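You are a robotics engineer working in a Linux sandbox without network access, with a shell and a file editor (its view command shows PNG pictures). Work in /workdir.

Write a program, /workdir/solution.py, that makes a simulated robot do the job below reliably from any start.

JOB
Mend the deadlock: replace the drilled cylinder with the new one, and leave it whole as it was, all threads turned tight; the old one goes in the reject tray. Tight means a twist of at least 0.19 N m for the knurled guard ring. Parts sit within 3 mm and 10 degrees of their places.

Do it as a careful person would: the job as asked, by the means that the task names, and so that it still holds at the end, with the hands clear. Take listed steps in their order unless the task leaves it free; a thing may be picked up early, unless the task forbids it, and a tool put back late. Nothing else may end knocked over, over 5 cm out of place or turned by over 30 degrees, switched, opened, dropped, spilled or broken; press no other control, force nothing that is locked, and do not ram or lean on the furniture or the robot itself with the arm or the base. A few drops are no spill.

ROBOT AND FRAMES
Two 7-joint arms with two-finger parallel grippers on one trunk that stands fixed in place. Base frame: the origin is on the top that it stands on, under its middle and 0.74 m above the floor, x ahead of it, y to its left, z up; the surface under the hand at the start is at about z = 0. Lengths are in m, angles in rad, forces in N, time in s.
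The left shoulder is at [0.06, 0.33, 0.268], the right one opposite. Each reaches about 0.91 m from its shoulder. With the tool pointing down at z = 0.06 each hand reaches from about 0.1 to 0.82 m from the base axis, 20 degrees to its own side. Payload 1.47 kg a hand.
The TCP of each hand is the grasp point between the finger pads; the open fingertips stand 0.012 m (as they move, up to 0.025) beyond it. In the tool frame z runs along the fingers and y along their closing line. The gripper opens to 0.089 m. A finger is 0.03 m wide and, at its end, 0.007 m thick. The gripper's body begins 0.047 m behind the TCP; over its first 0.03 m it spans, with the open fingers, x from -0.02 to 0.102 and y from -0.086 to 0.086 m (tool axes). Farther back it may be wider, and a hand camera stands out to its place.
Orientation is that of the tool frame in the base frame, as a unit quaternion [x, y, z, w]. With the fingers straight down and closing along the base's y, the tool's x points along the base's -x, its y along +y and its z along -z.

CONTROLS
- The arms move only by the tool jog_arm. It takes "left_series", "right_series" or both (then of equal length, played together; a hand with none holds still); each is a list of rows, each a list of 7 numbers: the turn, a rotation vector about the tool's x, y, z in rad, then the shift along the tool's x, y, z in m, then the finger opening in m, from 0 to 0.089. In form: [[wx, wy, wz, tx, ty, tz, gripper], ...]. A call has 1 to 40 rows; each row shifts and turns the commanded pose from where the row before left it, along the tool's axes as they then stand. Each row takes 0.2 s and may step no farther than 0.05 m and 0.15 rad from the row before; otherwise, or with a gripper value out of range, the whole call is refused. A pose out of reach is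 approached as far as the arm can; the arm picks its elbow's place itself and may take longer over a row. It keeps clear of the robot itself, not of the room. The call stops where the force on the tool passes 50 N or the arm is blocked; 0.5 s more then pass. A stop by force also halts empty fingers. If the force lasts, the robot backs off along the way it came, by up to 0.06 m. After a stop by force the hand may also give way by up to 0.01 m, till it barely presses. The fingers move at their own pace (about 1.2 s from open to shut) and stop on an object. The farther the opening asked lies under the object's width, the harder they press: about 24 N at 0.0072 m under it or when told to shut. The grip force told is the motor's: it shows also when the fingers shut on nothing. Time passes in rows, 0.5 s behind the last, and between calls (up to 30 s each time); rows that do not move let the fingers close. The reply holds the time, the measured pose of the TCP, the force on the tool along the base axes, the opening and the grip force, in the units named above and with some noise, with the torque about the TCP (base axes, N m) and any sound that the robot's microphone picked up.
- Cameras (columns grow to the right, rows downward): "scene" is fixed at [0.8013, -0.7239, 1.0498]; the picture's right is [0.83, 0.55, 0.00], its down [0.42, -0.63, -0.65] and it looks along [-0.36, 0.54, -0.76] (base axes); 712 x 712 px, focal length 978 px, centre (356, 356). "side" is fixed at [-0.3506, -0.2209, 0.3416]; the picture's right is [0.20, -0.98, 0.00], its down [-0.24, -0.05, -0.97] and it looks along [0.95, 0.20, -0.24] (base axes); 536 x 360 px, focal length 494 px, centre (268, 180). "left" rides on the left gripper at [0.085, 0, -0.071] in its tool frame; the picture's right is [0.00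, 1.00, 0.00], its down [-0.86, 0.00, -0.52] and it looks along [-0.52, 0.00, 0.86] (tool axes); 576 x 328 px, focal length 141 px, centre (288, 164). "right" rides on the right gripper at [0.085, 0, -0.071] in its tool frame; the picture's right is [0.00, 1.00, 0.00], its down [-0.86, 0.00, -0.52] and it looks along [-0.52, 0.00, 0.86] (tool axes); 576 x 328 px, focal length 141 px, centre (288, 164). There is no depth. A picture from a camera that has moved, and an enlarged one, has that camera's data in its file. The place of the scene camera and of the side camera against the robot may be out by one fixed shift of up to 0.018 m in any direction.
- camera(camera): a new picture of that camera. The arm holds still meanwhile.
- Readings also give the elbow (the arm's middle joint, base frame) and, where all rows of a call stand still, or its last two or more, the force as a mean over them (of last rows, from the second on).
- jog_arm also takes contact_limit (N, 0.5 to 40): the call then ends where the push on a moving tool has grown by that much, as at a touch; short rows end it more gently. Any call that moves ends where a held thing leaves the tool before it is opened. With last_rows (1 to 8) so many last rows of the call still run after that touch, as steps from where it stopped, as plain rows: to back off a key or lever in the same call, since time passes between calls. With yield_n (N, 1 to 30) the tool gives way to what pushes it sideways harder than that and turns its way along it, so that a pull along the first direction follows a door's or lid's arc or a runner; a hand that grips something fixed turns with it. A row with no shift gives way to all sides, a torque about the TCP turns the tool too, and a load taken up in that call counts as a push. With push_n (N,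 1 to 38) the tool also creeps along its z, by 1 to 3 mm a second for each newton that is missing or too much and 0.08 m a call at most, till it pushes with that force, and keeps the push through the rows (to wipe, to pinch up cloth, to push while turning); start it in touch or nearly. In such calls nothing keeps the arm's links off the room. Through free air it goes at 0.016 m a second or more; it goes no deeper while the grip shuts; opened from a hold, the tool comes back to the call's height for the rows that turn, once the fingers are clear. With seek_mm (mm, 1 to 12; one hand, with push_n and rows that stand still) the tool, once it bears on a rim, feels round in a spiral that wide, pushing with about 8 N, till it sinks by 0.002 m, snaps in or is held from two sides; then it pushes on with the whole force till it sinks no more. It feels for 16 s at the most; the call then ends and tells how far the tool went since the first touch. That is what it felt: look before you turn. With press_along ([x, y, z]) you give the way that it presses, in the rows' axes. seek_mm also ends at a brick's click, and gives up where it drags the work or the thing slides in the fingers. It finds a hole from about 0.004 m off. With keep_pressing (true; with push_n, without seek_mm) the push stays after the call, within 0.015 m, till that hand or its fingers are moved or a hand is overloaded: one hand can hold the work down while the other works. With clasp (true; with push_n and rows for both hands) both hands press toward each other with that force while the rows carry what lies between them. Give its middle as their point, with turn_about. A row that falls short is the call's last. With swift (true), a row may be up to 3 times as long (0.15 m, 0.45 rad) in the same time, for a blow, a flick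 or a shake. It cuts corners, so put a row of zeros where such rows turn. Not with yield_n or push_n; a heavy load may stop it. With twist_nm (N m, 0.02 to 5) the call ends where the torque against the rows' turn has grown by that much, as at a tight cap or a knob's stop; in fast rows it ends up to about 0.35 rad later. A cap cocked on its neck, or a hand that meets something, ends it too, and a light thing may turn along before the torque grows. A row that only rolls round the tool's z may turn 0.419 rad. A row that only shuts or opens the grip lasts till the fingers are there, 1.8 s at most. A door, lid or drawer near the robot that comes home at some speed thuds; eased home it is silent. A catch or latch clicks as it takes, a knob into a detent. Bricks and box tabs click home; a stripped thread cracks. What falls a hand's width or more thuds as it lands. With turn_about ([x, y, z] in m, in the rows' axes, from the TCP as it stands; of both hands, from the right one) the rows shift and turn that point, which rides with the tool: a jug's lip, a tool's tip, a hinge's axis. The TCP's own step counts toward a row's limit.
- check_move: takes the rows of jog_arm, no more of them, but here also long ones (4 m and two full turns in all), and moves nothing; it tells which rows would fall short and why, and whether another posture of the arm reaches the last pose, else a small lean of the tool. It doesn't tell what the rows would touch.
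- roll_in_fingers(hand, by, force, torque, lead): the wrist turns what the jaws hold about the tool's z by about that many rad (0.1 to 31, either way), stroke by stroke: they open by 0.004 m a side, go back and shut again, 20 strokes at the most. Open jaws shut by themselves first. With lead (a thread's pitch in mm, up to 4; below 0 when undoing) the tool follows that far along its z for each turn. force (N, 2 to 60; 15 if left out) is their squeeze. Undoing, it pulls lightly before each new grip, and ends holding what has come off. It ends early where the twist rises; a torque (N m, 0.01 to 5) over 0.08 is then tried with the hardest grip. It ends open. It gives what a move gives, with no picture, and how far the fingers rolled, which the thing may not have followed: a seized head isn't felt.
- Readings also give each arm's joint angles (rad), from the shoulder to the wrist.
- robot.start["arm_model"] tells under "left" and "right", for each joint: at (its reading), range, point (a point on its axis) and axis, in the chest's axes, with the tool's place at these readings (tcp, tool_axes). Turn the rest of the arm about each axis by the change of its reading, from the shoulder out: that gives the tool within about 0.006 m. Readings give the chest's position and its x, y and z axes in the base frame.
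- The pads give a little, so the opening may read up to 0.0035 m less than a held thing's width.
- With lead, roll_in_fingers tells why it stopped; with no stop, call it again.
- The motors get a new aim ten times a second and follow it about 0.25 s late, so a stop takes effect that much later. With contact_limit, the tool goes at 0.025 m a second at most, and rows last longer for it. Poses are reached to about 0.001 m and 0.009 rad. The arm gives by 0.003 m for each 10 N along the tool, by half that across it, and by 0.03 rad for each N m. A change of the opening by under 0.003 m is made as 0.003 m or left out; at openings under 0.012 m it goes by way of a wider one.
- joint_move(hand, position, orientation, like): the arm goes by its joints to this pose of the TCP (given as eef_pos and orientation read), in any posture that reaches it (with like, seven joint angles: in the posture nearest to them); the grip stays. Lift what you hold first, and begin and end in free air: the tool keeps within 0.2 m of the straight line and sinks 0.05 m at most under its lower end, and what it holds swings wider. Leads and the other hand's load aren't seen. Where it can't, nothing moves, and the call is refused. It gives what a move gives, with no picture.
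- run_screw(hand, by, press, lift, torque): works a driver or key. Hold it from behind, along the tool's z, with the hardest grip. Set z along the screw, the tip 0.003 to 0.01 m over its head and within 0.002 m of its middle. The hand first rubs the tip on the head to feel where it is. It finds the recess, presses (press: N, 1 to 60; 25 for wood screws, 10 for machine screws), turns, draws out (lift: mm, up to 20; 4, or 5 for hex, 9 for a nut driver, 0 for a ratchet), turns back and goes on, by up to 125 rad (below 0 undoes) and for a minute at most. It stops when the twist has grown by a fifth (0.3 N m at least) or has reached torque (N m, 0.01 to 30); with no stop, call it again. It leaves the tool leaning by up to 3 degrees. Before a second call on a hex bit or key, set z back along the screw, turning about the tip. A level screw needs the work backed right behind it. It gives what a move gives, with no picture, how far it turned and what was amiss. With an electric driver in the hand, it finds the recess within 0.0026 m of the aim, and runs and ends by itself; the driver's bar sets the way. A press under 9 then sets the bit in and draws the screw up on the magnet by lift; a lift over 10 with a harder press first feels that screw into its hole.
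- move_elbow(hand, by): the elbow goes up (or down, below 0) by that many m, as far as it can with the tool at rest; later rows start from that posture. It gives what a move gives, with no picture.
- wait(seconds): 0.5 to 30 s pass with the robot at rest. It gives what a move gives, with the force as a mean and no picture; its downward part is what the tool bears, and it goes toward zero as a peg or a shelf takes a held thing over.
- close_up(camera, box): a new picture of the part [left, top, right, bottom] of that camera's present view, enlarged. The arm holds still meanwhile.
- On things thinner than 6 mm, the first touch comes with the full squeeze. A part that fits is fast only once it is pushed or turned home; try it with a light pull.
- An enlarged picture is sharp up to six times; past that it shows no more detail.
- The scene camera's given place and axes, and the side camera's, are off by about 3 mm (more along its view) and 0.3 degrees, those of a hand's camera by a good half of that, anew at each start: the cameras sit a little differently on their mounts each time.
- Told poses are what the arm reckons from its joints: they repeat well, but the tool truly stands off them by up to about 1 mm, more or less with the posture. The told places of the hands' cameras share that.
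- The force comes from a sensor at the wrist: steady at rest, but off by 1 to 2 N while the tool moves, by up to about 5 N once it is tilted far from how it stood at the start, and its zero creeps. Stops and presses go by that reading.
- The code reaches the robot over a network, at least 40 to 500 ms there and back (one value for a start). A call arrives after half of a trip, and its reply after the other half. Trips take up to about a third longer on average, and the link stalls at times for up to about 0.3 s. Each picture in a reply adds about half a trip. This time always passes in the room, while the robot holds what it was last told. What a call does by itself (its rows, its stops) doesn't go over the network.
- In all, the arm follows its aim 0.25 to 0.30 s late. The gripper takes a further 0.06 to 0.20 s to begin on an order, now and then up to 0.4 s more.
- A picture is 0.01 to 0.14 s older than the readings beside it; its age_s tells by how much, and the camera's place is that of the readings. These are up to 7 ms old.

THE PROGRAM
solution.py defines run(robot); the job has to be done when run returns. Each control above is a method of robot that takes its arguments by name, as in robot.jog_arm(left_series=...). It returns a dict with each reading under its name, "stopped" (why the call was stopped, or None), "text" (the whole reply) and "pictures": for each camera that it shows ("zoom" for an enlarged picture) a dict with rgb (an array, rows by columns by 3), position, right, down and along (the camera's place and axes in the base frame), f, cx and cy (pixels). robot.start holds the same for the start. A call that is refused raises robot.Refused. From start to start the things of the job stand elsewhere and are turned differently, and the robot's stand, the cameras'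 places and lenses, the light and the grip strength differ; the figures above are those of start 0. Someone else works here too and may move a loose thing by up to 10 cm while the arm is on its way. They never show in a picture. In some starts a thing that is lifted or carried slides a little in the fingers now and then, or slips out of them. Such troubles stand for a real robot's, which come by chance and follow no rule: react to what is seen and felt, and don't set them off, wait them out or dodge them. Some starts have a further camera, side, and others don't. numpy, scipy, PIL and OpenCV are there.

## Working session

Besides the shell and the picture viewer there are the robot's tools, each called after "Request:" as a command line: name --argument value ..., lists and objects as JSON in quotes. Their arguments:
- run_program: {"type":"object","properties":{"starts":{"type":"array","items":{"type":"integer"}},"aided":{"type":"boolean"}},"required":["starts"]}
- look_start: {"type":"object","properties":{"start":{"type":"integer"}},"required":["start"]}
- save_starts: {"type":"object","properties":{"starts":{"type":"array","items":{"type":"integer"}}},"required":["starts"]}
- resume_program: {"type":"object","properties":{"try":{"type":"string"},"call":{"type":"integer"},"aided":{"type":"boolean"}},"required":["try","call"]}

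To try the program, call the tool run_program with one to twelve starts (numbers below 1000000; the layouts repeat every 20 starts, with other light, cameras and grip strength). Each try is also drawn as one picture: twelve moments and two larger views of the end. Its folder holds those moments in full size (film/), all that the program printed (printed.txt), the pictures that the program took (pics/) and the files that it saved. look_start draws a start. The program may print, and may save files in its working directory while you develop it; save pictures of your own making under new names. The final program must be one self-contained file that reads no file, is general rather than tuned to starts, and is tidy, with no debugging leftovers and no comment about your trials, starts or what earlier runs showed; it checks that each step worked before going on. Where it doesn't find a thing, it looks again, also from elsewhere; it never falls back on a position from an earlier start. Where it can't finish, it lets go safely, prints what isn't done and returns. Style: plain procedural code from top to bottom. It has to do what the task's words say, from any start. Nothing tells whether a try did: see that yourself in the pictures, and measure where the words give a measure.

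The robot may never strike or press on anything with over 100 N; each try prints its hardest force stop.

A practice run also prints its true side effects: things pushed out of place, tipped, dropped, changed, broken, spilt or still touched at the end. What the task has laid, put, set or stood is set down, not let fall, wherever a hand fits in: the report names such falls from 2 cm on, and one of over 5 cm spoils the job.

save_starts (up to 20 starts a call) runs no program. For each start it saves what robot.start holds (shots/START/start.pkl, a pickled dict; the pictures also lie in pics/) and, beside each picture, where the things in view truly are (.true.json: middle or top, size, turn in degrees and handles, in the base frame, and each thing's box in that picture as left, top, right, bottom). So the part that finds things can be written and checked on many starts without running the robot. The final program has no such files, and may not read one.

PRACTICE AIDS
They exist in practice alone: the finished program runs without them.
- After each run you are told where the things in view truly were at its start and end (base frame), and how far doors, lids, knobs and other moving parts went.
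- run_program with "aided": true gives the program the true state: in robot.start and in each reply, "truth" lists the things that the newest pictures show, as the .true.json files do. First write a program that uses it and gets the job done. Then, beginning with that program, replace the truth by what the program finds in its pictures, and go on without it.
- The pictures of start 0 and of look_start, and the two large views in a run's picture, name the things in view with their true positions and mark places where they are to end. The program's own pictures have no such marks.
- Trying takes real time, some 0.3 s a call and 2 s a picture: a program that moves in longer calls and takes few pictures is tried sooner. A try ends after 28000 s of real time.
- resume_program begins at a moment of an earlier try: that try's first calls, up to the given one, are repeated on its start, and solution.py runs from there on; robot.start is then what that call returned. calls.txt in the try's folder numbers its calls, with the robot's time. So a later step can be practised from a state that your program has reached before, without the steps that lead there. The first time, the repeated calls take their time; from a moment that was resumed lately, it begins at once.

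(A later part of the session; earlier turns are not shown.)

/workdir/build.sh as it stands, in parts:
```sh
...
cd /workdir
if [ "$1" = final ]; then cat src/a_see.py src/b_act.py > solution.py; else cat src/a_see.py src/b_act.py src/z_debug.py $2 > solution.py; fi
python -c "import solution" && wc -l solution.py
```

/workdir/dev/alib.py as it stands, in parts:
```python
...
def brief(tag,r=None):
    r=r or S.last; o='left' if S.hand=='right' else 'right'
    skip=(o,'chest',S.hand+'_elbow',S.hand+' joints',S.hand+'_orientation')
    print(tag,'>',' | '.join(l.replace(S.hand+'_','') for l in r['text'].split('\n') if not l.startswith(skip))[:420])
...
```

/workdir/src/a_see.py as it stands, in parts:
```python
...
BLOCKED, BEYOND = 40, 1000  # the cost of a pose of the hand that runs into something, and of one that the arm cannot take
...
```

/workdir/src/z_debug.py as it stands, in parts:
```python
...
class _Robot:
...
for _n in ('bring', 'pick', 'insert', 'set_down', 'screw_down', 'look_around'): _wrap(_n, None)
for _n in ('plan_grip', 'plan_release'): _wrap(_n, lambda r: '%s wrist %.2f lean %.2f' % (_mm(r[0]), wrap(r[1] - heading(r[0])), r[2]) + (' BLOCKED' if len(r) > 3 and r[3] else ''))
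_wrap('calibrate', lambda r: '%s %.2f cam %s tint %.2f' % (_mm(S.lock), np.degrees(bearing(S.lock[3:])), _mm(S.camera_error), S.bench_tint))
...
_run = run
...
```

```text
 452.2   fit keyway_turn keyway s=0.20 [  23.4 -254.5   13.8] dir 93.2 tilt 90.0 ERR [-18.6  -8.5  -2.2] yaw 107.0 tilt 90 n=79 0.0s
 452.2 PICK new cylinder lock
 452.2    plan_grip [  64.2 -238.8   29.6] wrist 1.97 lean 0.90 BLOCKED
 452.2    plan_grip [  27.5 -239.5   31.6] wrist 0.77 lean -0.60 BLOCKED
the arm fell short (out of reach); trying again
 459.2  jog r 1  [  21.2 -219.9  114.9] F [0.3, 0.2, 0.3] Tz -0.01 w 0.0797 0.1 q [0.257, 1.403, -0.763] 
 460.2  jog r 1  [  21.3 -219.9  125.4] F [0.3, 0.1, 0.0] Tz -0.01 w 0.0797 0.0 q [0.239, 1.447, -0.782] 
 460.2 LOOK_AROUND [  42.2 -246.8   15. ] 0.04
 472.1   fit study new cylinder s=0.41 [  42.2 -247.1   14.3] dir 20.5 tilt 86.8 ERR [ 0.2 -1.1 -1.7] yaw 107.0 tilt 90 n=982 2.1s
 472.1    colour new cylinder 0.44 True
 472.1   fit keyway_turn keyway s=0.06 [  22.9 -254.1   13.1] dir 171.3 tilt 90.0 ERR [-19.1  -8.1  -2.9] yaw 107.0 tilt 90 n=79 0.0s
 472.1 PICK new cylinder lock
 472.1    plan_grip [  65.  -238.6   29.6] wrist 1.98 lean 0.90 BLOCKED
 472.1    plan_grip [  42.1 -237.6   31.6] wrist -0.18 lean -0.50 BLOCKED
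 484.0  jog r 17 {'contact_limit': 6} [  42.8 -238.4   32. ] F [0.4, 0.0, 0.6] Tz -0.02 w 0.0636 0.1 q [0.346, 1.011, -0.159] 
 486.4  jog r 1  [  42.8 -238.5   32. ] F [0.5, -0.1, 0.9] Tz -0.03 w 0.0461 24.7 q [0.346, 1.012, -0.159] 
the arm fell short (out of reach); trying again
the arm fell short (out of reach)
 488.4 FAILED the new cylinder could not be brought to the lock ([0.042, -0.246, 0.029], 106.0, 91)
 488.4 SET_DOWN new cylinder bench
 488.4    plan_release [ 416.4 -338.7   33.3] wrist -0.20 lean -0.50
the new cylinder slipped out of the fingers; trying again
 495.6  jog r 1  [ 416.4 -337.7   91.3] F [-0.3, 0.4, 0.8] Tz 0.03 w 0.0556 0.0 q [0.131, 1.244, 0.063] 
 498.0  jog r 1  [ 416.7 -337.9  125.4] F [-0.2, 0.2, 0.5] Tz 0.02 w 0.0756 0.1 q [0.11, 1.34, 0.086]

start 24: the program ran to its end; ended at 619 s after 285 calls; force stops 0; side effects: none; picture: runs/014_start24/film.png
truly, at the start (base frame, m): new cylinder middle [0.258, -0.422, 0.02], turned -148.0 degrees; knurled guard ring middle [0.354, -0.283, 0.059], turned -45.0 degrees; drilled cylinder middle [0.353, -0.284, 0.05], turned -45.0 degrees; door scrap top [0.209, -0.145, 0.004], turned -45.0 degrees; reject tray middle [0.209, -0.145, 0.015], turned -45.0 degrees; leaflet middle [0.626, -0.194, 0.133], turned -47.0 degrees
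truly, at the end (base frame, m): new cylinder middle [0.258, -0.422, 0.02], turned -148.0 degrees; hardened steel collar middle [0.352, -0.284, 0.061], turned -44.0 degrees; knurled guard ring middle [0.479, -0.407, 0.015], turned -86.0 degrees; drilled cylinder middle [0.352, -0.284, 0.05], turned -46.0 degrees; door scrap top [0.212, -0.144, 0.004], turned -45.0 degrees; leaflet middle [0.626, -0.194, 0.133], turned -47.0 degrees; reject tray middle [0.212, -0.144, 0.015], turned -45.0 degrees
408.6  110. ] dir 55.3 tilt 6.6 ERR [-0.  -0.6 -0. ] yaw -86.0 tilt 7 n=132 0.2s
 584.5   fit check_hold guard ring s=0.71 [ 479.9 -408.7  110.1] dir 55.5 tilt 7.4 ERR [-0.1 -0.7  0.1] yaw -86.0 tilt 7 n=1188 0.2s
 584.5    check_hold news 0.7 hold [-0.3  0.2 11.8] tilt 61.2
 589.8  jog r 20 {'contact_limit': 3} [ 473.2 -417.3   25.3] F [-0.4, -0.4, -2.0] Tz 0.02 w 0.0562 27.7 q [1.281, 1.019, -2.697] stopped in row 20 (right hand): the force on the tool changed by as much as was asked
 591.0  jog r 1  [ 473.6 -417.3   25.4] F [-0.1, -0.3, 0.0] Tz 0.04 w 0.0699 0.2 q [1.281, 1.021, -2.697] 
 592.7    plan_grip [ 478.4 -409.4   25.2] wrist 1.20 lean 0.00 BLOCKED
 594.9   fit glance guard ring s=0.64 [ 479.1 -409.9   14.6] dir 0.0 tilt 0.0 ERR [ 0.1 -0.9 -0.4] yaw -86.0 tilt 0 n=489 0.2s
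 594.9 PICK guard ring lock
 594.9    plan_grip [ 479.1 -409.9   25.2] wrist 1.20 lean 0.00 BLOCKED
 596.2  jog r 1  [ 479.4 -410.   114.4] F [0.3, -0.3, 0.0] Tz 0.0 w 0.0699 0.0 q [-0.003, 0.75, -1.194] 
 600.5  jog r 18 {'contact_limit': 6} [ 478.8 -410.    25. ] F [0.1, -0.3, 0.2] Tz 0.01 w 0.0699 0.2 q [-0.075, 0.487, -1.145] 
 601.9  jog r 1  [ 478.8 -409.9   24.9] F [0.4, -0.2, 0.1] Tz 0.01 w 0.0562 27.9 q [-0.077, 0.487, -1.145] 
 605.6   fit check_hold guard ring s=0.64 [ 354.8 -283.4  100.9] dir -123.2 tilt 0.1 ERR [-0.2 -0.4 -0.1] yaw -66.0 tilt 0 n=132 0.2s
 605.6   fit check_hold guard ring s=0.67 [ 354.9 -283.1  101.1] dir -105.6 tilt 0.6 ERR [-0.1 -0.1  0.1] yaw -66.0 tilt 0 n=1188 0.3s
 605.6    check_hold news 0.8 hold [ 0.5  0.6 10.6] tilt -0.4
 605.6 READY guard ring after 130 s ([0.355, -0.283, 0.101], -66.0, 0)
 605.6 SET_DOWN guard ring bench
 605.6    plan_release [ 478.1 -408.3   25.3] wrist 1.20 lean -0.01
 609.1   fit check_hold guard ring s=0.67 [ 478.9 -408.    60.3] dir 178.8 tilt 0.3 ERR [-0.1 -1.   0.3] yaw -86.0 tilt 0 n=132 0.2s
 609.1   fit check_hold guard ring s=0.71 [ 479.  -407.8   60.4] dir -140.3 tilt 0.8 ERR [ 0.  -0.8  0.4] yaw -86.0 tilt 0 n=1188 0.3s
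 609.1    check_hold news 0.4 hold [ 0.4  0.3 10.4] tilt -0.4
 612.7  jog r 11 {'contact_limit': 3} [ 478.3 -407.8   24.8] F [0.4, -0.2, -2.2] Tz 0.01 w 0.0562 27.8 q [-0.063, 0.492, -1.154] stopped in row 11 (right hand): the force on the tool changed by as much as was asked
 613.9  jog r 1  [ 478.3 -407.9   24.9] F [0.3, -0.2, 0.0] Tz 0.01 w 0.0699 0.0 q [-0.063, 0.494, -1.154] 
 616.7  jog r 1  [ 478.1 -407.6  115. ] F [0.3, -0.2, -0.3] Tz 0.01 w 0.0889 0.0 q [-0.01, 0.752, -1.194]

start 25: the program ran to its end; ended at 697 s after 282 calls; force stops 0; side effects: none; picture: runs/014_start25/film.png
truly, at the start (base frame, m): new cylinder middle [0.37, -0.402, 0.02], turned 172.0 degrees; knurled guard ring middle [0.283, -0.283, 0.059], turned -45.0 degrees; drilled cylinder middle [0.282, -0.284, 0.05], turned -45.0 degrees; door scrap top [0.138, -0.145, 0.004], turned -45.0 degrees; leaflet middle [0.378, -0.073, 0.133], turned -36.0 degrees; reject tray middle [0.138, -0.145, 0.015], turned -45.0 degrees
truly, at the end (base frame, m): new cylinder middle [0.365, -0.402, 0.02], turned 178.0 degrees; hardened steel collar middle [0.283, -0.283, 0.061], turned -45.0 degrees; knurled guard ring middle [0.457, -0.357, 0.015], turned -144.0 degrees; drilled cylinder middle [0.282, -0.284, 0.05], turned -45.0 degrees; leaflet middle [0.381, -0.07, 0.133], turned -37.0 degrees; reject tray middle [0.141, -0.14, 0.015], turned -42.0 degrees
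the force on the tool changed by as much as was asked
 663.5  jog r 1  [ 460.1 -367.6   31.5] F [-0.3, -0.3, -0.4] Tz -0.06 w 0.0703 0.1 q [0.962, 1.705, -2.974] 
 665.3    plan_grip [ 454.6 -354.3   25.2] wrist 2.00 lean 0.00 BLOCKED
 667.7   fit glance guard ring s=0.58 [ 456.2 -356.4   14.2] dir 0.0 tilt 0.0 ERR [-0.8 -0.4 -0.8] yaw -144.0 tilt 0 n=489 0.3s
 667.7 PICK guard ring lock
 667.7    plan_grip [ 456.1 -356.1   25.2] wrist 2.00 lean 0.00 BLOCKED
 670.2  jog r 1  [ 455.9 -356.3  114.9] F [0.1, -0.1, 0.2] Tz -0.02 w 0.07 0.0 q [-0.152, 0.749, -1.883] 
 674.6  jog r 18 {'contact_limit': 6} [ 455.  -356.5   24.7] F [0.1, 0.1, 0.2] Tz -0.01 w 0.07 0.0 q [0.468, 0.492, -2.344] 
 676.3  jog r 1  [ 455.2 -356.2   25. ] F [-0.2, 0.7, 0.4] Tz -0.01 w 0.0549 27.2 q [0.468, 0.492, -2.344] 
 680.4   fit check_hold guard ring s=0.61 [ 283.4 -283.1   97.6] dir -133.8 tilt 0.3 ERR [-0.6 -0.1 -0.4] yaw -129.0 tilt 0 n=132 0.2s
 680.4   fit check_hold guard ring s=0.62 [ 283.4 -282.8   97.7] dir -79.6 tilt 0.7 ERR [-0.6  0.2 -0.3] yaw -129.0 tilt 0 n=1188 0.3s
 680.4    check_hold news 4.2 hold [-0.6 -0.6 14.5] tilt 0.1
 682.3  jog r 1  [ 282.1 -282.   115.2] F [0.0, 0.0, -2.2] Tz -0.01 w 0.0549 28.0 q [-0.541, 1.007, -1.576] 
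 682.3   fit check_hold guard ring s=0.58 [ 282.4 -282.9  101.2] dir 81.2 tilt 0.3 ERR [0.4 0.1 0.2] yaw -129.0 tilt 0 n=132 0.2s
 682.3   fit check_hold guard ring s=0.60 [ 282.3 -282.7  101.3] dir -14.1 tilt 0.3 ERR [0.3 0.3 0.3] yaw -129.0 tilt 0 n=1188 0.3s
 682.3    check_hold news 0.6 hold [-0.9 -0.2 14. ] tilt 0.1
 682.3 READY guard ring after 357 s ([0.282, -0.283, 0.101], -129.0, 0)
 682.3 SET_DOWN guard ring bench
 682.3    plan_release [ 457.3 -356.9   28.8] wrist 2.00 lean 0.00
 686.3   fit check_hold guard ring s=0.63 [ 457.4 -356.5   60.7] dir 179.9 tilt 0.1 ERR [-0.6 -0.5 -0.3] yaw -144.0 tilt 0 n=132 0.1s
 686.3   fit check_hold guard ring s=0.67 [ 457.3 -356.2   60.9] dir -79.1 tilt 0.6 ERR [-0.7 -0.2 -0.1] yaw -144.0 tilt 0 n=1188 0.2s
 686.3    check_hold news 0.7 hold [-0.5 -0.8 14. ] tilt 0.1
 690.2  jog r 11 {'contact_limit': 3} [ 456.7 -356.7   28.6] F [-0.1, -0.4, -1.9] Tz -0.01 w 0.0549 27.5 q [0.499, 0.522, -2.363] stopped in row 11 (right hand): the force on the tool changed by as much as was asked
 691.8  jog r 1  [ 456.8 -356.7   28.7] F [-0.2, -0.2, 0.2] Tz -0.01 w 0.0703 0.0 q [0.497, 0.522, -2.363] 
 695.0  jog r 1  [ 457.3 -357.   114.7] F [-0.2, 0.1, -0.1] Tz -0.02 w 0.0885 0.0 q [-0.206, 0.756, -1.843]

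start 28: the program ran to its end; ended at 526 s after 233 calls; force stops 0; side effects: none; picture: runs/014_start28/film.png
truly, at the start (base frame, m): new cylinder middle [0.432, -0.526, 0.02], turned -61.0 degrees; knurled guard ring middle [0.354, -0.283, 0.059], turned -45.0 degrees; drilled cylinder middle [0.353, -0.284, 0.05], turned -45.0 degrees; door scrap top [0.209, -0.145, 0.004], turned -45.0 degrees; leaflet middle [0.568, -0.174, 0.133], turned -62.0 degrees; reject tray middle [0.209, -0.145, 0.015], turned -45.0 degrees
truly, at the end (base frame, m): new cylinder middle [0.477, -0.408, 0.02], turned -70.0 degrees; knurled guard ring middle [0.354, -0.283, 0.059], turned -45.0 degrees; drilled cylinder middle [0.353, -0.284, 0.05], turned -45.0 degrees; door scrap top [0.208, -0.144, 0.004], turned -46.0 degrees; leaflet middle [0.568, -0.174, 0.133], turned -62.0 degrees; reject tray middle [0.208, -0.144, 0.015], turned -46.0 degrees
): the force on the tool changed by as much as was asked
 496.1  jog r 1  [ 472.6 -418.4   30.5] F [0.3, 0.1, 0.2] Tz 0.0 w 0.0428 0.1 q [1.019, 0.744, -2.559] 
 497.8    plan_grip [ 480.6 -406.4   50. ] wrist 0.40 lean 0.00 BLOCKED
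 501.4   fit glance new cylinder s=0.68 [ 480.6 -407.2   20.8] dir 0.0 tilt 0.0 ERR [ 0.5 -0.7  0.8] yaw -173.0 tilt 0 n=489 0.2s
 501.4    colour new cylinder 0.42 True
 501.4   fit keyway_turn keyway s=0.73 [ 480.3 -407.1   40. ] dir -172.5 tilt 90.0 ERR [ 0.1 -0.6 20. ] yaw -173.0 tilt 0 n=79 0.1s
 501.4 PICK new cylinder lock
 501.4    plan_grip [ 480.2 -407.2   50. ] wrist 0.40 lean 0.00 BLOCKED
 503.4  jog r 1  [ 480.2 -407.   115.3] F [0.0, 0.6, 0.7] Tz 0.01 w 0.0423 0.1 q [-0.047, 0.752, -0.368] 
 506.8  jog r 14 {'contact_limit': 6} [ 480.  -407.1   49. ] F [-0.1, 0.6, 0.5] Tz -0.01 w 0.0423 0.3 q [-0.358, 0.59, -0.136] 
 508.2  jog r 1  [ 479.9 -407.2   49.1] F [-0.1, 0.5, 0.5] Tz -0.02 w 0.0291 27.7 q [-0.358, 0.59, -0.136] 
 513.3   fit check_hold new cylinder s=0.67 [ 354.  -283.9  109.3] dir -158.8 tilt 0.2 ERR [ 0.9  0.  -0.7] yaw -45.0 tilt 0 n=132 0.4s
 513.3   fit check_hold new cylinder s=0.68 [ 354.1 -284.   109.3] dir 160.0 tilt 0.4 ERR [ 1.  -0.  -0.7] yaw -45.0 tilt 0 n=1188 0.3s
 513.3   fit keyway_turn keyway s=0.86 [ 354.  -283.9  129.3] dir -43.3 tilt 90.0 ERR [ 0.9  0.  19.3] yaw -45.0 tilt 0 n=79 0.1s
 513.3    check_hold news 1.1 hold [-0.3  0.4 29.3] tilt 0.0
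 513.3 READY new cylinder after 68 s ([0.352, -0.285, 0.11], -45.0, 0)
 513.3 SET_DOWN new cylinder bench
 513.3    plan_release [ 478.2 -408.1   49.3] wrist 2.20 lean 0.00
 516.9   fit check_hold new cylinder s=0.71 [ 479.5 -407.8   66.4] dir 172.0 tilt 0.3 ERR [ 0.1 -0.3  0.4] yaw -70.0 tilt 0 n=132 0.2s
 516.9   fit check_hold new cylinder s=0.73 [ 479.5 -407.8   66.5] dir 140.4 tilt 0.5 ERR [ 0.1 -0.3  0.5] yaw -70.0 tilt 0 n=1188 0.2s
 516.9   fit keyway_turn keyway s=0.90 [ 479.5 -407.9   86.4] dir -69.1 tilt 90.0 ERR [ 0.1 -0.4 20.4] yaw -70.0 tilt 0 n=79 0.1s
 516.9    check_hold news 0.6 hold [-0.2  0.2 29.1] tilt 0.0
 520.5  jog r 11 {'contact_limit': 3} [ 477.6 -407.9   49.1] F [0.1, 0.7, -1.0] Tz 0.0 w 0.0291 27.8 q [-0.215, 0.562, -2.04] stopped in row 11 (right hand): the force on the tool changed by as much as was asked
 521.8  jog r 1  [ 477.8 -408.    49.2] F [-0.1, 0.7, 0.7] Tz 0.0 w 0.0423 0.1 q [-0.209, 0.574, -2.046] 
 524.4  jog r 1  [ 477.6 -407.8  114.8] F [0.3, 0.7, 0.5] Tz 0.0 w 0.0624 0.0 q [-0.023, 0.749, -2.183]

start 30: the program ran to its end; ended at 388 s after 161 calls; force stops 0; side effects: none; picture: runs/014_start30/film.png
truly, at the start (base frame, m): new cylinder middle [0.17, 0.066, 0.02], turned 87.0 degrees; knurled guard ring middle [0.25, 0.2, 0.059], turned -90.0 degrees; drilled cylinder middle [0.249, 0.2, 0.05], turned -90.0 degrees; door scrap top [0.245, 0.4, 0.004], turned -90.0 degrees; leaflet middle [0.539, 0.217, 0.133], turned -82.0 degrees; reject tray middle [0.245, 0.4, 0.015], turned -90.0 degrees
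truly, at the end (base frame, m): new cylinder middle [0.165, 0.249, 0.02], turned 28.0 degrees; knurled guard ring middle [0.25, 0.2, 0.059], turned -90.0 degrees; drilled cylinder middle [0.249, 0.2, 0.05], turned -90.0 degrees; door scrap top [0.245, 0.4, 0.004], turned -90.0 degrees; reject tray middle [0.245, 0.4, 0.015], turned -90.0 degrees; leaflet middle [0.539, 0.217, 0.133], turned -82.0 degrees
 BLOCKED
 335.1  jog l 14 {'contact_limit': 6} [175.3 249.8  71.2] F [-0.1, 0.0, -1.7] Tz 0.01 w 0.0432 0.0 q [-0.3, 1.101, 0.74] stopped in row 11 (left hand): the force on the tool changed by as much as was asked
the fingers met something on their way to the new cylinder; trying again
 336.4  jog l 1  [175.2 249.8  71.1] F [-0.1, 0.0, -1.7] Tz 0.01 w 0.059 0.1 q [-0.3, 1.101, 0.74] 
 337.9 LOOK_AROUND [164.8 248.2  20.5] 0.04
 349.4   fit study new cylinder s=0.46 [164.7 247.8  21.2] dir 0.0 tilt 0.0 ERR [-0.3 -1.2  1.2] yaw 28.0 tilt 180 n=982 1.0s
 349.4    colour new cylinder 0.42 True
 349.4   fit keyway_turn keyway s=0.02 [165.6 248.   41.2] dir -96.9 tilt 90.0 ERR [ 0.6 -1.  21.2] yaw 28.0 tilt 180 n=79 0.0s
 349.4   fit keyway_turn keyway s=0.11 [166.6 248.1   1.2] dir 152.0 tilt 90.0 ERR [  1.6  -0.9 -18.8] yaw 28.0 tilt 180 n=79 0.0s
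 349.4 PICK new cylinder lock
 349.4    plan_grip [177.1 255.1  47.5] wrist 1.10 lean -0.50 BLOCKED
 360.2  jog l 14 {'contact_limit': 6} [177.  254.6  72. ] F [-0.6, -1.0, 0.0] Tz -0.03 w 0.0428 0.1 q [-0.202, 1.089, 0.85] stopped in row 11 (left hand): the force on the tool changed by as much as was asked
the fingers met something on their way to the new cylinder; trying again
 361.5  jog l 1  [177.  254.6  71.9] F [-0.3, -0.5, -1.4] Tz -0.01 w 0.0587 0.1 q [-0.202, 1.087, 0.85] 
 362.8 LOOK_AROUND [164.7 247.8  21.2] 0.04
 374.1   fit study new cylinder s=0.41 [164.5 248.2  20.1] dir 147.3 tilt 1.3 ERR [-0.5 -0.8  0.1] yaw 28.0 tilt 180 n=982 1.4s
 374.1    colour new cylinder 0.42 True
 374.1   fit keyway_turn keyway s=0.02 [164.5 247.3  40.1] dir 52.2 tilt 90.0 ERR [-0.5 -1.7 20.1] yaw 28.0 tilt 180 n=79 0.0s
 374.1   fit keyway_turn keyway s=0.11 [165.6 248.6   0.1] dir 143.6 tilt 90.0 ERR [  0.6  -0.4 -19.9] yaw 28.0 tilt 180 n=79 0.0s
 374.1 PICK new cylinder lock
 374.1    plan_grip [160.4 234.5  46.5] wrist -1.10 lean -0.50 BLOCKED
 382.1  jog l 14 {'contact_limit': 6} [159.7 234.3  71.9] F [0.4, 1.1, 0.6] Tz 0.03 w 0.0432 0.5 q [-0.483, 1.173, -0.309] stopped in row 11 (left hand): the force on the tool changed by as much as was asked
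the fingers met something on their way to the new cylinder; trying again
 383.4  jog l 1  [159.8 234.3  71.9] F [0.3, 0.8, -0.9] Tz 0.01 w 0.059 0.1 q [-0.482, 1.173, -0.319] 
 384.7 FAILED the new cylinder could not be brought to the lock ([0.165, 0.249, 0.02], 28.0, 180)
 386.0  jog l 1  [159.3 234.5 124.8] F [0.3, 0.8, -0.9] Tz 0.0 w 0.0792 0.0 q [-0.408, 1.429, -0.368]

start 31: the program ran to its end; ended at 1102 s after 369 calls; force stops 0; side effects: door guard on the floor; picture: runs/014_start31/film.png
truly, at the start (base frame, m): new cylinder middle [0.162, -0.041, 0.02], turned 106.0 degrees; knurled guard ring middle [0.25, 0.15, 0.059], turned -90.0 degrees; drilled cylinder middle [0.249, 0.15, 0.05], turned -90.0 degrees; door scrap top [0.245, 0.35, 0.004], turned -90.0 degrees; leaflet middle [0.476, 0.24, 0.133], turned -92.0 degrees; reject tray middle [0.245, 0.35, 0.015], turned -90.0 degrees
truly, at the end (base frame, m): new cylinder middle [0.164, -0.048, 0.02], turned 110.0 degrees; hardened steel collar middle [0.25, 0.15, 0.061], turned -90.0 degrees; knurled guard ring middle [-4.937, -5.914, -0.712], turned 33.0 degrees; drilled cylinder middle [0.249, 0.15, 0.05], turned -90.0 degrees; door scrap top [0.245, 0.35, 0.004], turned -90.0 degrees; leaflet middle [0.481, 0.241, 0.133], turned -91.0 degrees; reject tray middle [0.245, 0.35, 0.015], turned -90.0 degrees
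t_part guard ring s=0.36 [396.6 143.1  28.3] dir -1.6 tilt 85.1 ERR [5333.6 6057.1  740.3] yaw 33.0 tilt 90 n=48780 8.1s
 893.1 LOOK_AROUND [396.6 143.1  28.3] 0.04
 904.6  jog l 1  [306.3 143.3 120.2] F [0.9, 0.5, -0.8] Tz -0.02 w 0.0886 0.2 q [-0.955, 1.194, -1.351] 
 912.7   fit study guard ring s=0.30 [397.  141.9  27.9] dir -1.4 tilt 87.3 ERR [5334.  6055.9  739.9] yaw 33.0 tilt 90 n=1963 4.1s
 912.7 LOOK_AROUND [391.8  68.5  28.6] 0.24
 928.5   fit spot_part guard ring s=0.39 [397.3 186.8  28.7] dir -0.8 tilt 86.4 ERR [5334.3 6100.8  740.7] yaw 33.0 tilt 90 n=158738 18.9s
 928.5 LOOK_AROUND [397.3 186.8  28.7] 0.04
 951.3   move_elbow {'hand': 'left', 'by': 0.15} [0.024, 0.4421, 0.5422] None
 958.9   fit study guard ring s=0.34 [398.2 181.8  28.8] dir -1.3 tilt 89.6 ERR [5335.2 6095.8  740.8] yaw 33.0 tilt 90 n=1963 3.6s
 958.9   fit spot_part guard ring s=0.37 [248.6 153.4  59.1] dir -58.1 tilt 21.3 ERR [5185.6 6067.4  771.1] yaw 33.0 tilt 90 n=158270 18.3s
 958.9    plan_grip [248.6 153.4  77.1] wrist -0.26 lean 0.00 BLOCKED
 985.7   fit glance guard ring s=0.27 [245.5 157.5  31.3] dir 0.0 tilt 0.0 ERR [5182.5 6071.5  743.3] yaw 33.0 tilt 90 n=503 0.3s
 985.7 LOOK_AROUND [248.6 153.4  59.1] 0.04
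 987.1  jog l 1  [248.1 154.2 120. ] F [0.6, 0.2, -0.6] Tz -0.03 w 0.0886 0.1 q [-0.677, 1.021, 0.26] 
 998.7   fit study guard ring s=0.23 [251.6 148.   42. ] dir -53.7 tilt 172.0 ERR [5188.6 6062.   754. ] yaw 33.0 tilt 90 n=1977 2.6s
 998.7 LOOK_AROUND [250.7 149.7   0. ] 0.36
1005.0  jog l 1  [251.3 149.6 318. ] F [0.7, 0.1, 0.0] Tz -0.03 w 0.0886 0.1 q [-0.232, 1.52, 2.382] 
1013.1   fit spot_part guard ring s=0.38 [315.7 319.2  34.3] dir -177.7 tilt 90.6 ERR [5252.7 6233.2  746.3] yaw 33.0 tilt 90 n=367452 38.6s
1013.1 LOOK_AROUND [315.7 319.2  34.3] 0.04
1045.0   move_elbow {'hand': 'left', 'by': 0.15} [0.0802, 0.5311, 0.486] None
1055.5   fit study guard ring s=0.32 [317.3 333.8  26.2] dir 0.0 tilt 75.6 ERR [5254.3 6247.8  738.2] yaw 33.0 tilt 90 n=1963 2.6s
1055.5   fit spot_part guard ring s=0.38 [264.7 295.2  37.3] dir 90.0 tilt 82.3 ERR [5201.7 6209.2  749.3] yaw 33.0 tilt 90 n=366660 45.6s
1055.5 LOOK_AROUND [264.7 295.2  37.3] 0.04
1095.0   fit study guard ring s=0.28 [271.5 296.4  26.6] dir 90.0 tilt 81.1 ERR [5208.5 6210.4  738.6] yaw 33.0 tilt 90 n=1963 3.7s
1095.0 FAILED the guard ring was not found ([-4.937, -5.914, -0.712], 33.0, 90)
1099.9  jog l 1  [294.4 275.2 119.7] F [0.5, 0.4, -0.2] Tz -0.03 w 0.0886 0.1 q [-1.044, 1.497, -1.243]

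start 32: the program ran to its end; ended at 132 s after 62 calls; force stops 0; side effects: none; picture: runs/014_start32/film.png
truly, at the start (base frame, m): new cylinder middle [0.12, 0.077, 0.02], turned 102.0 degrees; knurled guard ring middle [0.25, 0.25, 0.059], turned -90.0 degrees; drilled cylinder middle [0.248, 0.25, 0.05], turned -90.0 degrees; door scrap top [0.245, 0.45, 0.004], turned -90.0 degrees; leaflet middle [0.5, 0.298, 0.133], turned -70.0 degrees; reject tray middle [0.245, 0.45, 0.015], turned -90.0 degrees
truly, at the end (base frame, m): new cylinder middle [0.12, 0.077, 0.02], turned 102.0 degrees; hardened steel collar middle [0.25, 0.25, 0.061], turned -90.0 degrees; knurled guard ring middle [0.226, 0.075, 0.015], turned -126.0 degrees; drilled cylinder middle [0.248, 0.25, 0.05], turned -90.0 degrees; door scrap top [0.245, 0.45, 0.004], turned -90.0 degrees; reject tray middle [0.245, 0.45, 0.015], turned -90.0 degrees; leaflet middle [0.5, 0.298, 0.133], turned -70.0 degrees
73.2] F [0.5, -1.1, 0.1] Tz -0.01 w 0.0555 27.9 q [-1.002, 1.143, -1.709] 
 106.3  jog l 1 {'contact_limit': 8} [249.7 250.2  78.6] F [0.2, 0.1, -2.2] Tz -0.01 w 0.0548 27.8 q [-0.098, 0.78, 2.475] 
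 108.3  jog l 2 {'contact_limit': 20} [249.6 250.1 112.8] F [0.0, 0.0, -2.3] Tz -0.01 w 0.0548 27.5 q [-0.099, 0.965, 2.484] 
 108.3 SET_DOWN guard ring bench
 108.3    plan_release [225.4  75.   25.2] wrist 2.20 lean 0.01
 110.9   fit check_hold guard ring s=0.60 [225.6  74.2  59.8] dir 103.3 tilt 0.2 ERR [ 0.6 -0.8 -0.2] yaw -126.0 tilt 0 n=132 0.2s
 110.9   fit check_hold guard ring s=0.63 [225.7  74.4  59.8] dir -145.8 tilt 0.2 ERR [ 0.7 -0.6 -0.2] yaw -126.0 tilt 0 n=1188 0.2s
 110.9    check_hold news 0.7 hold [-0.7  0.3 10.5] tilt 0.4
 114.6  jog l 11 {'contact_limit': 3} [225.4  75.1  25.3] F [-0.1, 0.0, -1.7] Tz 0.01 w 0.0548 27.8 q [0.0, 0.37, 2.203] stopped in row 11 (left hand): the force on the tool changed by as much as was asked
 115.8  jog l 1  [225.5  74.9  25.4] F [0.1, -0.2, 0.7] Tz 0.0 w 0.0704 0.1 q [0.012, 0.38, 2.189] 
 117.5    plan_grip [225.4  74.3  25.2] wrist 2.20 lean 0.00 BLOCKED
 120.4  jog l 1  [225.2  74.1 115.7] F [0.1, -0.1, 0.2] Tz 0.0 w 0.0888 0.0 q [0.033, 0.757, 2.18] 
 120.4   fit glance guard ring s=0.62 [226.   74.8  15. ] dir 0.0 tilt 0.0 ERR [ 0.  -0.2 -0. ] yaw -126.0 tilt 0 n=489 0.2s
 120.4 BRING collar bench
 120.4    plan_grip [250.4 250.   79.1] wrist 2.20 lean 0.00 BLOCKED
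 120.4 LOOK_AROUND [250.4 250.   60.5] 0.04
 121.7  jog l 1  [225.   74.4 119.3] F [0.1, 0.2, 0.1] Tz 0.0 w 0.0888 0.0 q [0.033, 0.771, 2.18] 
 131.6   fit study collar s=0.69 [250.6 250.1  61.2] dir 132.4 tilt 0.9 ERR [0.6 0.1 0.2] yaw -90.0 tilt 0 n=996 2.8s
 131.6 PICK collar bench
 131.6    plan_grip [250.6 250.1  79.7] wrist -2.10 lean 0.00 BLOCKED
Traceback (most recent call last):
  File "solution.py", line 1180, in run
    try: _run(_Robot(robot))
         ~~~~^^^^^^^^^^^^^^^
  File "solution.py", line 1231, in _scenario
    if part in (COLLAR, OLD): bring(COLLAR, 'bench')
                              ~~~~~^^^^^^^^^^^^^^^^^
  File "solution.py", line 1165, in g
    r = f(*a)
  File "solution.py", line 1036, in bring
    pick(part, goal)
    ~~~~^^^^^^^^^^^^
  File "solution.py", line 1165, in g
    r = f(*a)
  File "solution.py", line 940, in pick
    grip(part, goal)
    ~~~~^^^^^^^^^^^^
  File "solution.py", line 919, in grip
    raise Unfinished(f'the {part.name} is out of reach')
<run_path>.Unfinished: the collar is out of reach

start 34: the program ran to its end; ended at 393 s after 174 calls; force stops 0; side effects: none; picture: runs/014_start34/film.png
truly, at the start (base frame, m): new cylinder middle [0.225, -0.046, 0.02], turned -5.0 degrees; knurled guard ring middle [0.2, 0.15, 0.059], turned -90.0 degrees; drilled cylinder middle [0.198, 0.15, 0.05], turned -90.0 degrees; door scrap top [0.195, 0.35, 0.004], turned -90.0 degrees; door viewer box middle [0.655, -0.4, 0.04], turned -83.0 degrees; leaflet middle [0.506, 0.253, 0.133], turned -72.0 degrees; reject tray middle [0.195, 0.35, 0.015], turned -90.0 degrees; door chain box middle [0.655, 0.71, 0.035], turned -97.0 degrees
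truly, at the end (base frame, m): new cylinder middle [0.069, 0.097, 0.02], turned -50.0 degrees; knurled guard ring middle [0.2, 0.15, 0.059], turned -90.0 degrees; drilled cylinder middle [0.198, 0.15, 0.05], turned -90.0 degrees; door scrap top [0.195, 0.35, 0.004], turned -90.0 degrees; door viewer box middle [0.655, -0.4, 0.04], turned -83.0 degrees; reject tray middle [0.195, 0.35, 0.015], turned -90.0 degrees
st -0.97 lean -0.40
the arm fell short (out of reach); trying again
 370.2 SET_DOWN new cylinder bench
 370.2    plan_release [197.2 -37.3  47.3] wrist -0.58 lean -0.40
the arm fell short (out of reach); trying again
 371.5 SET_DOWN new cylinder bench
 371.5    plan_release [370.1 113.3  47.3] wrist -1.37 lean -0.40
the arm fell short (out of reach); trying again
 372.6 SET_DOWN new cylinder bench
 372.6    plan_release [222.9 -37.5  47.3] wrist -0.58 lean -0.40
the arm fell short (out of reach); trying again
 373.7 SET_DOWN new cylinder bench
 373.7    plan_release [379.4 113.3  47.3] wrist -0.58 lean -0.40
the arm fell short (out of reach); trying again
 374.9 SET_DOWN new cylinder bench
 374.9    plan_release [244.  -36.1  47.3] wrist -0.98 lean -0.40
the arm fell short (out of reach); trying again
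 376.0 SET_DOWN new cylinder bench
 376.0    plan_release [215.  -32.5  47.3] wrist -1.37 lean -0.40
the arm fell short (out of reach); trying again
 377.3 SET_DOWN new cylinder bench
 377.3    plan_release [201.9 -37.5  47.3] wrist -0.19 lean -0.40
the arm fell short (out of reach); trying again
 378.3 SET_DOWN new cylinder bench
 378.3    plan_release [366.2 116.   47.3] wrist -1.77 lean -0.40
the arm fell short (out of reach); trying again
 379.4 SET_DOWN new cylinder bench
 379.4    plan_release [240.4 -33.   47.3] wrist -1.37 lean -0.40
the arm fell short (out of reach); trying again
 380.5 FAILED the new cylinder could not be brought to the lock ([0.073, 0.1, 0.069], -54.0, 9)
 380.5 SET_DOWN new cylinder bench
 380.5    plan_release [227.6 -37.3  47.3] wrist -0.19 lean -0.40
the arm fell short (out of reach); trying again
 381.6 SET_DOWN new cylinder bench
 381.6    plan_release [383.4 115.9  47.3] wrist -0.19 lean -0.40
the arm fell short (out of reach); trying again
 385.1  jog l 19 {'contact_limit': 5} [68.2 96.4 58.3] F [-0.2, -0.5, -1.7] Tz 0.03 w 0.0293 27.9 q [-0.635, 0.86, -0.386] 
 386.3  jog l 1  [68.2 96.3 58.4] F [-0.2, -0.5, 0.0] Tz 0.01 w 0.0495 0.1 q [-0.635, 0.86, -0.386] 
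the arm fell short (out of reach); trying again
 388.7  jog l 1  [68.1 96.5 97.7] F [-0.2, -0.6, -0.2] Tz 0.02 w 0.0655 0.1 q [-0.606, 1.059, -0.396] 
the arm fell short (out of reach)
 390.8  jog l 1  [68.1 96.6 98.6] F [-0.2, -0.6, -0.1] Tz 0.01 w 0.0854 0.1 q [-0.604, 1.063, -0.396] 
the arm fell short (out of reach); trying again
 392.4  jog l 1  [68.1 96.6 98.6] F [-0.3, -0.7, 0.0] Tz 0.01 w 0.0885 0.0 q [-0.604, 1.063, -0.396] 
the arm fell short (out of reach)

start 37: the program ran to its end; ended at 650 s after 283 calls; force stops 0; side effects: none; picture: runs/014_start37/film.png
truly, at the start (base frame, m): new cylinder middle [0.194, -0.009, 0.02], turned 96.0 degrees; knurled guard ring middle [0.25, 0.15, 0.059], turned -90.0 degrees; drilled cylinder middle [0.249, 0.15, 0.05], turned -90.0 degrees; door scrap top [0.245, 0.35, 0.004], turned -90.0 degrees; reject tray middle [0.245, 0.35, 0.015], turned -90.0 degrees; leaflet middle [0.548, 0.266, 0.133], turned -108.0 degrees
truly, at the end (base frame, m): new cylinder middle [0.194, -0.009, 0.02], turned 96.0 degrees; hardened steel collar middle [0.3, -0.024, 0.008], turned -56.0 degrees; knurled guard ring middle [0.376, 0.298, 0.015], turned -45.0 degrees; drilled cylinder middle [0.249, 0.149, 0.05], turned -90.0 degrees; door scrap top [0.25, 0.361, 0.004], turned -93.0 degrees; leaflet middle [0.548, 0.266, 0.133], turned -108.0 degrees; reject tray middle [0.25, 0.361, 0.015], turned -93.0 degrees
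260.2 -10.5] dir 0.0 tilt 0.0 ERR [  1.6   0.2 -18.5] yaw -16.0 tilt 0 n=489 0.1s
 591.0 LOOK_AROUND [214.7 259.9   9.2] 0.04
 592.3  jog l 1  [198.3 243.7 119.6] F [0.9, 0.3, 0.4] Tz 0.02 w 0.0889 0.0 q [-0.422, 1.285, 2.313] 
 604.0   fit study collar s=0.63 [214.6 259.6   8.4] dir -129.1 tilt 1.0 ERR [-0.4 -0.4  0.4] yaw -16.0 tilt 0 n=982 3.1s
 604.0 PICK collar lock
 604.0    plan_grip [202.8 245.5  30.2] wrist 1.41 lean 0.70 BLOCKED
 609.4   move_elbow {'hand': 'left', 'by': 0.15} [-0.0461, 0.441, 0.523] None
 620.4  jog l 17 {'contact_limit': 6} [203.  246.   68.8] F [2.3, 2.1, 2.0] Tz 0.15 w 0.0541 0.1 q [-0.564, 1.044, 2.548] stopped in row 11 (left hand): the force on the tool changed by as much as was asked
the fingers met something on their way to the collar; trying again
 621.7  jog l 1  [202.9 245.   68.4] F [0.6, 0.1, 0.5] Tz 0.01 w 0.0699 0.0 q [-0.564, 1.04, 2.543] 
 623.0    plan_grip [216.5 253.3  29.5] wrist 2.33 lean 0.30 BLOCKED
 627.1   fit glance collar s=0.78 [214.6 259.6   7.6] dir 0.0 tilt 0.0 ERR [-0.4 -0.4 -0.4] yaw -16.0 tilt 0 n=489 0.2s
 627.1 PICK collar lock
 627.1    plan_grip [216.6 253.1  29.5] wrist 2.33 lean 0.30 BLOCKED
 628.7  jog l 1  [217.6 252.5 114.9] F [1.0, 0.1, 0.1] Tz 0.02 w 0.0536 0.1 q [-0.288, 1.187, 2.716] 
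 633.2  jog l 18 {'contact_limit': 6} [216.8 254.6  33. ] F [0.5, 0.1, -0.2] Tz 0.0 w 0.0541 0.0 q [-0.386, 0.759, 2.8] stopped in row 18 (left hand): the force on the tool changed by as much as was asked
 634.9  jog l 1  [217.5 256.2  34.1] F [4.3, 8.1, 4.1] Tz 0.22 w 0.0393 25.2 q [-0.389, 0.766, 2.803] 
 636.4 SET_DOWN collar bench
 636.4    plan_release [298.4 -29.4  34.1] wrist 2.21 lean 0.31
 640.0   fit check_hold collar s=0.62 [299.1 -25.3  53.3] dir 176.0 tilt 0.4 ERR [ 0.1 -0.3  0.3] yaw -56.0 tilt 0 n=132 0.2s
 640.0   fit check_hold collar s=0.62 [299.1 -25.3  53.4] dir -150.6 tilt 0.6 ERR [ 0.1 -0.3  0.4] yaw -56.0 tilt 0 n=1188 0.3s
 640.0    check_hold news 1.2 hold [-3.  -0.5 26.7] tilt 17.5
 643.9  jog l 11 {'contact_limit': 3} [298.2 -29.   33.8] F [0.3, -0.2, 0.5] Tz 0.02 w 0.0393 25.5 q [-0.307, 0.84, 2.532] stopped in row 11 (left hand): the force on the tool changed by as much as was asked
 645.1  jog l 1  [298.2 -28.9  33.8] F [0.2, -0.3, 0.1] Tz 0.0 w 0.0543 0.0 q [-0.307, 0.84, 2.532] 
 646.8 FAILED the collar could not be brought to the lock ([0.3, -0.024, 0.008], -56.0, 0)
 648.3  jog l 1  [298.3 -28.7 115.5] F [0.5, 0.0, 0.0] Tz -0.01 w 0.0744 0.0 q [-0.265, 1.044, 2.471]
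```

```bash
cd /workdir && python - <<'E'
p='src/z_debug.py'; s=open(p).read()
s=s.replace("(' BLOCKED' if len(r) > 3 and r[3] else '')","(' cost %.0f' % r[3] if len(r) > 3 else '')")
s=s.replace("""    try: _run(_Robot(robot))
    except Exception: traceback.print_exc(file=sys.stdout)
    finally: pickle.dump(_LOG, open('log.pkl', 'wb'))""","""    out = sys.stdout; sys.stdout = open('log.txt', 'w')
    try: _run(_Robot(robot))
    except Exception: traceback.print_exc(file=sys.stdout); print('CRASH', file=out)
    finally:
        sys.stdout.close(); sys.stdout = out; pickle.dump(_LOG, open('log.pkl', 'wb'))
        for l in [l for l in open('log.txt') if 'FAILED' in l or 'not done' in l or 'mended' in l][-2:]: print(l[:150], end='')""")
open(p,'w').write(s)
E
cat > dev/brief.sh <<'E'
#!/bin/sh
# brief.sh run from to
f=/workdir/runs/$1/log.txt; [ -f $f ] || f=/workdir/runs/$1/printed.txt
awk -v a=${2:-0} -v b=${3:-9999} '{t=$1+0} (t>=a&&t<=b&&t>0)||(on&&t==0){on=1;print;next} {on=0}' $f | grep -v "${4:-check_hold\|keyway_turn\|colour\| jog . 1  \|BRING\|LOOK_AR}" | sed 's/stopped in row.*as was asked/touch/; s/ n=[0-9]* .*//; s/  */ /g' | cut -c1-190
E
chmod +x dev/brief.sh; for s in 20 21 22 23 24 25 28 30 31 34 37; do echo "== $s"; grep -h "DROP\|READY\|FAILED" runs/014_start$s/printed.txt | sed 's/  */ /g' | cut -c1-110;  grep -h "trying again" runs/014_start$s/printed.txt | sort | uniq -c | cut -c1-120; done
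```

```text
== 20
 156.6 READY guard ring after 42 s ([0.449, -0.05, 0.1], 7.0, 0)
 156.6 DROP guard ring free u 0.100 v -0.159 lean 0.16
 179.8 READY guard ring after 14 s ([0.45, -0.051, 0.101], -127.0, 0)
 179.8 DROP guard ring tray u -0.179 v -0.021 lean 0.51
 312.7 READY guard ring after 125 s ([0.45, -0.05, 0.1], -31.0, 0)
 312.7 DROP guard ring tray u -0.201 v 0.007 lean -0.54
 414.0 READY guard ring after 94 s ([0.45, -0.049, 0.1], 92.0, 0)
 414.0 DROP guard ring free u -0.001 v -0.170 lean -0.33
 439.4 READY guard ring after 16 s ([0.448, -0.05, 0.101], -81.0, 0)
 439.4 DROP guard ring top u 0.038 v -0.059 lean -0.35
 457.1 READY guard ring after 11 s ([0.451, -0.05, 0.101], -161.0, 0)
 457.1 DROP guard ring case u 0.092 v -0.054 lean 0.53
 594.2 READY guard ring after 129 s ([0.451, -0.05, 0.101], -127.0, 0)
      1 something lay under the guard ring; trying again
      2 the guard ring slipped out of the fingers; trying again
== 21
 64.8 READY new cylinder after 22 s ([0.281, -0.213, 0.109], -48.0, 0)
 64.8 DROP new cylinder gap u -0.091 v -0.044 lean 0.38
 216.4 READY new cylinder after 145 s ([0.282, -0.212, 0.11], -46.0, 1)
 216.4 DROP new cylinder case u 0.103 v -0.001 lean 0.08
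 307.7 READY new cylinder after 82 s ([0.281, -0.213, 0.11], -47.0, 0)
 307.7 DROP new cylinder case u 0.082 v -0.069 lean -0.07
 547.8 READY new cylinder after 234 s ([0.282, -0.213, 0.109], -45.0, 0)
      2 the new cylinder slipped out of the fingers; trying again
== 22
 129.7 READY guard ring after 13 s ([0.283, -0.212, 0.1], -41.0, 0)
 129.7 DROP guard ring top u -0.036 v -0.049 lean -0.45
 332.7 READY guard ring after 196 s ([0.284, -0.213, 0.101], -116.0, 0)
 332.7 DROP guard ring boss u -0.005 v -0.016 lean 0.46
 606.5 FAILED the guard ring could not be brought to the lock ([0.258, -0.062, 0.017], -135.0, 180)
      7 something lay under the guard ring; trying again
      3 the arm fell short (out of reach); trying again
== 23
 53.6 READY new cylinder after 14 s ([0.283, -0.214, 0.109], -47.0, 0)
 53.6 DROP new cylinder case u 0.097 v 0.002 lean -0.47
 145.4 READY new cylinder after 83 s ([0.282, -0.214, 0.109], -47.0, 0)
 145.4 DROP new cylinder top u -0.031 v -0.052 lean -0.33
 488.4 FAILED the new cylinder could not be brought to the lock ([0.042, -0.246, 0.029], 106.0, 91)
     12 the arm fell short (out of reach); trying again
      1 the new cylinder slipped out of the fingers; trying again
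== 24
 118.0 READY guard ring after 13 s ([0.354, -0.282, 0.101], -37.0, 1)
 118.0 DROP guard ring top u -0.023 v -0.052 lean -0.53
 139.1 READY guard ring after 12 s ([0.354, -0.283, 0.102], 108.0, 0)
 139.1 DROP guard ring top u 0.053 v -0.047 lean -0.47
 154.7 READY guard ring after 10 s ([0.353, -0.283, 0.1], 114.0, 0)
 154.7 DROP guard ring boss u -0.008 v -0.010 lean -0.11
 227.2 READY guard ring after 66 s ([0.354, -0.283, 0.1], -156.0, 0)
 227.2 DROP guard ring case u 0.125 v 0.001 lean 0.70
 273.4 READY guard ring after 40 s ([0.354, -0.283, 0.101], 155.0, 0)
 273.4 DROP guard ring case u -0.054 v -0.069 lean -0.34
 469.5 READY guard ring after 189 s ([0.354, -0.282, 0.1], 123.0, 0)
 469.5 DROP guard ring tray u -0.198 v 0.026 lean 0.18
 605.6 READY guard ring after 130 s ([0.355, -0.283, 0.101], -66.0, 0)
== 25
 143.3 READY guard ring after 29 s ([0.283, -0.283, 0.101], -49.0, 0)
 143.3 DROP guard ring free u 0.104 v -0.129 lean 0.04
 165.3 READY guard ring after 14 s ([0.283, -0.282, 0.1], -161.0, 1)
 165.3 DROP guard ring gap u -0.118 v 0.027 lean 0.62
 315.1 READY guard ring after 143 s ([0.282, -0.283, 0.101], 111.0, 0)
 315.1 DROP guard ring tray u -0.169 v 0.027 lean -0.46
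 682.3 READY guard ring after 357 s ([0.282, -0.283, 0.101], -129.0, 0)
      4 the fingers met something on their way to the guard ring; trying again
      2 the guard ring slipped out of the fingers; trying again
== 28
 51.4 READY new cylinder after 14 s ([0.353, -0.285, 0.11], -47.0, 0)
 51.4 DROP new cylinder gap u -0.102 v -0.035 lean -0.39
 176.9 READY new cylinder after 115 s ([0.353, -0.284, 0.11], -46.0, 0)
 176.9 DROP new cylinder case u 0.115 v -0.022 lean 0.64
 435.0 READY new cylinder after 253 s ([0.353, -0.284, 0.109], -47.0, 0)
 435.0 DROP new cylinder case u 0.072 v -0.083 lean 0.31
 513.3 READY new cylinder after 68 s ([0.352, -0.285, 0.11], -45.0, 0)
      3 the new cylinder slipped out of the fingers; trying again
== 30
 57.1 READY new cylinder after 17 s ([0.249, 0.199, 0.11], -92.0, 0)
 57.1 DROP new cylinder case u 0.010 v -0.093 lean 0.00
 384.7 FAILED the new cylinder could not be brought to the lock ([0.165, 0.249, 0.02], 28.0, 180)
     12 the fingers met something on their way to the new cylinder; trying again
== 31
 125.8 READY guard ring after 14 s ([0.251, 0.15, 0.102], -82.0, 0)
 125.8 DROP guard ring case u 0.094 v -0.041 lean -0.47
 355.4 READY guard ring after 221 s ([0.251, 0.151, 0.1], -57.0, 0)
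 355.4 DROP guard ring top u -0.038 v -0.051 lean -0.44
1095.0 FAILED the guard ring was not found ([-4.937, -5.914, -0.712], 33.0, 90)
      1 the fingers did not find the guard ring; trying again
      3 the fingers met something on their way to the guard ring; trying again
== 34
 53.2 READY new cylinder after 14 s ([0.2, 0.149, 0.108], -91.0, 0)
 53.2 DROP new cylinder free u 0.092 v -0.131 lean 0.00
 346.8 READY new cylinder after 288 s ([0.198, 0.15, 0.109], -91.0, 0)
 346.8 DROP new cylinder free u -0.037 v -0.155 lean 0.00
 380.5 FAILED the new cylinder could not be brought to the lock ([0.073, 0.1, 0.069], -54.0, 9)
     16 the arm fell short (out of reach); trying again
      4 the fingers met something on their way to the new cylinder; trying again
== 37
 147.4 READY collar after 14 s ([0.25, 0.149, 0.094], -90.0, 0)
 147.4 DROP collar free u 0.085 v -0.166 lean 0.00
 199.0 READY collar after 43 s ([0.25, 0.149, 0.094], -86.0, 0)
 199.0 DROP collar case u -0.011 v -0.063 lean -0.12
 307.4 READY collar after 102 s ([0.25, 0.15, 0.094], 116.0, 180)
 307.4 DROP collar case u -0.025 v -0.082 lean 0.00
 376.0 READY collar after 62 s ([0.25, 0.149, 0.094], -52.0, 0)
 376.0 DROP collar gap u -0.112 v -0.035 lean 0.00
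 646.8 FAILED the collar could not be brought to the lock ([0.3, -0.024, 0.008], -56.0, 0)
      1 the fingers did not find the collar; trying again
     11 the fingers met something on their way to the collar; trying again
```

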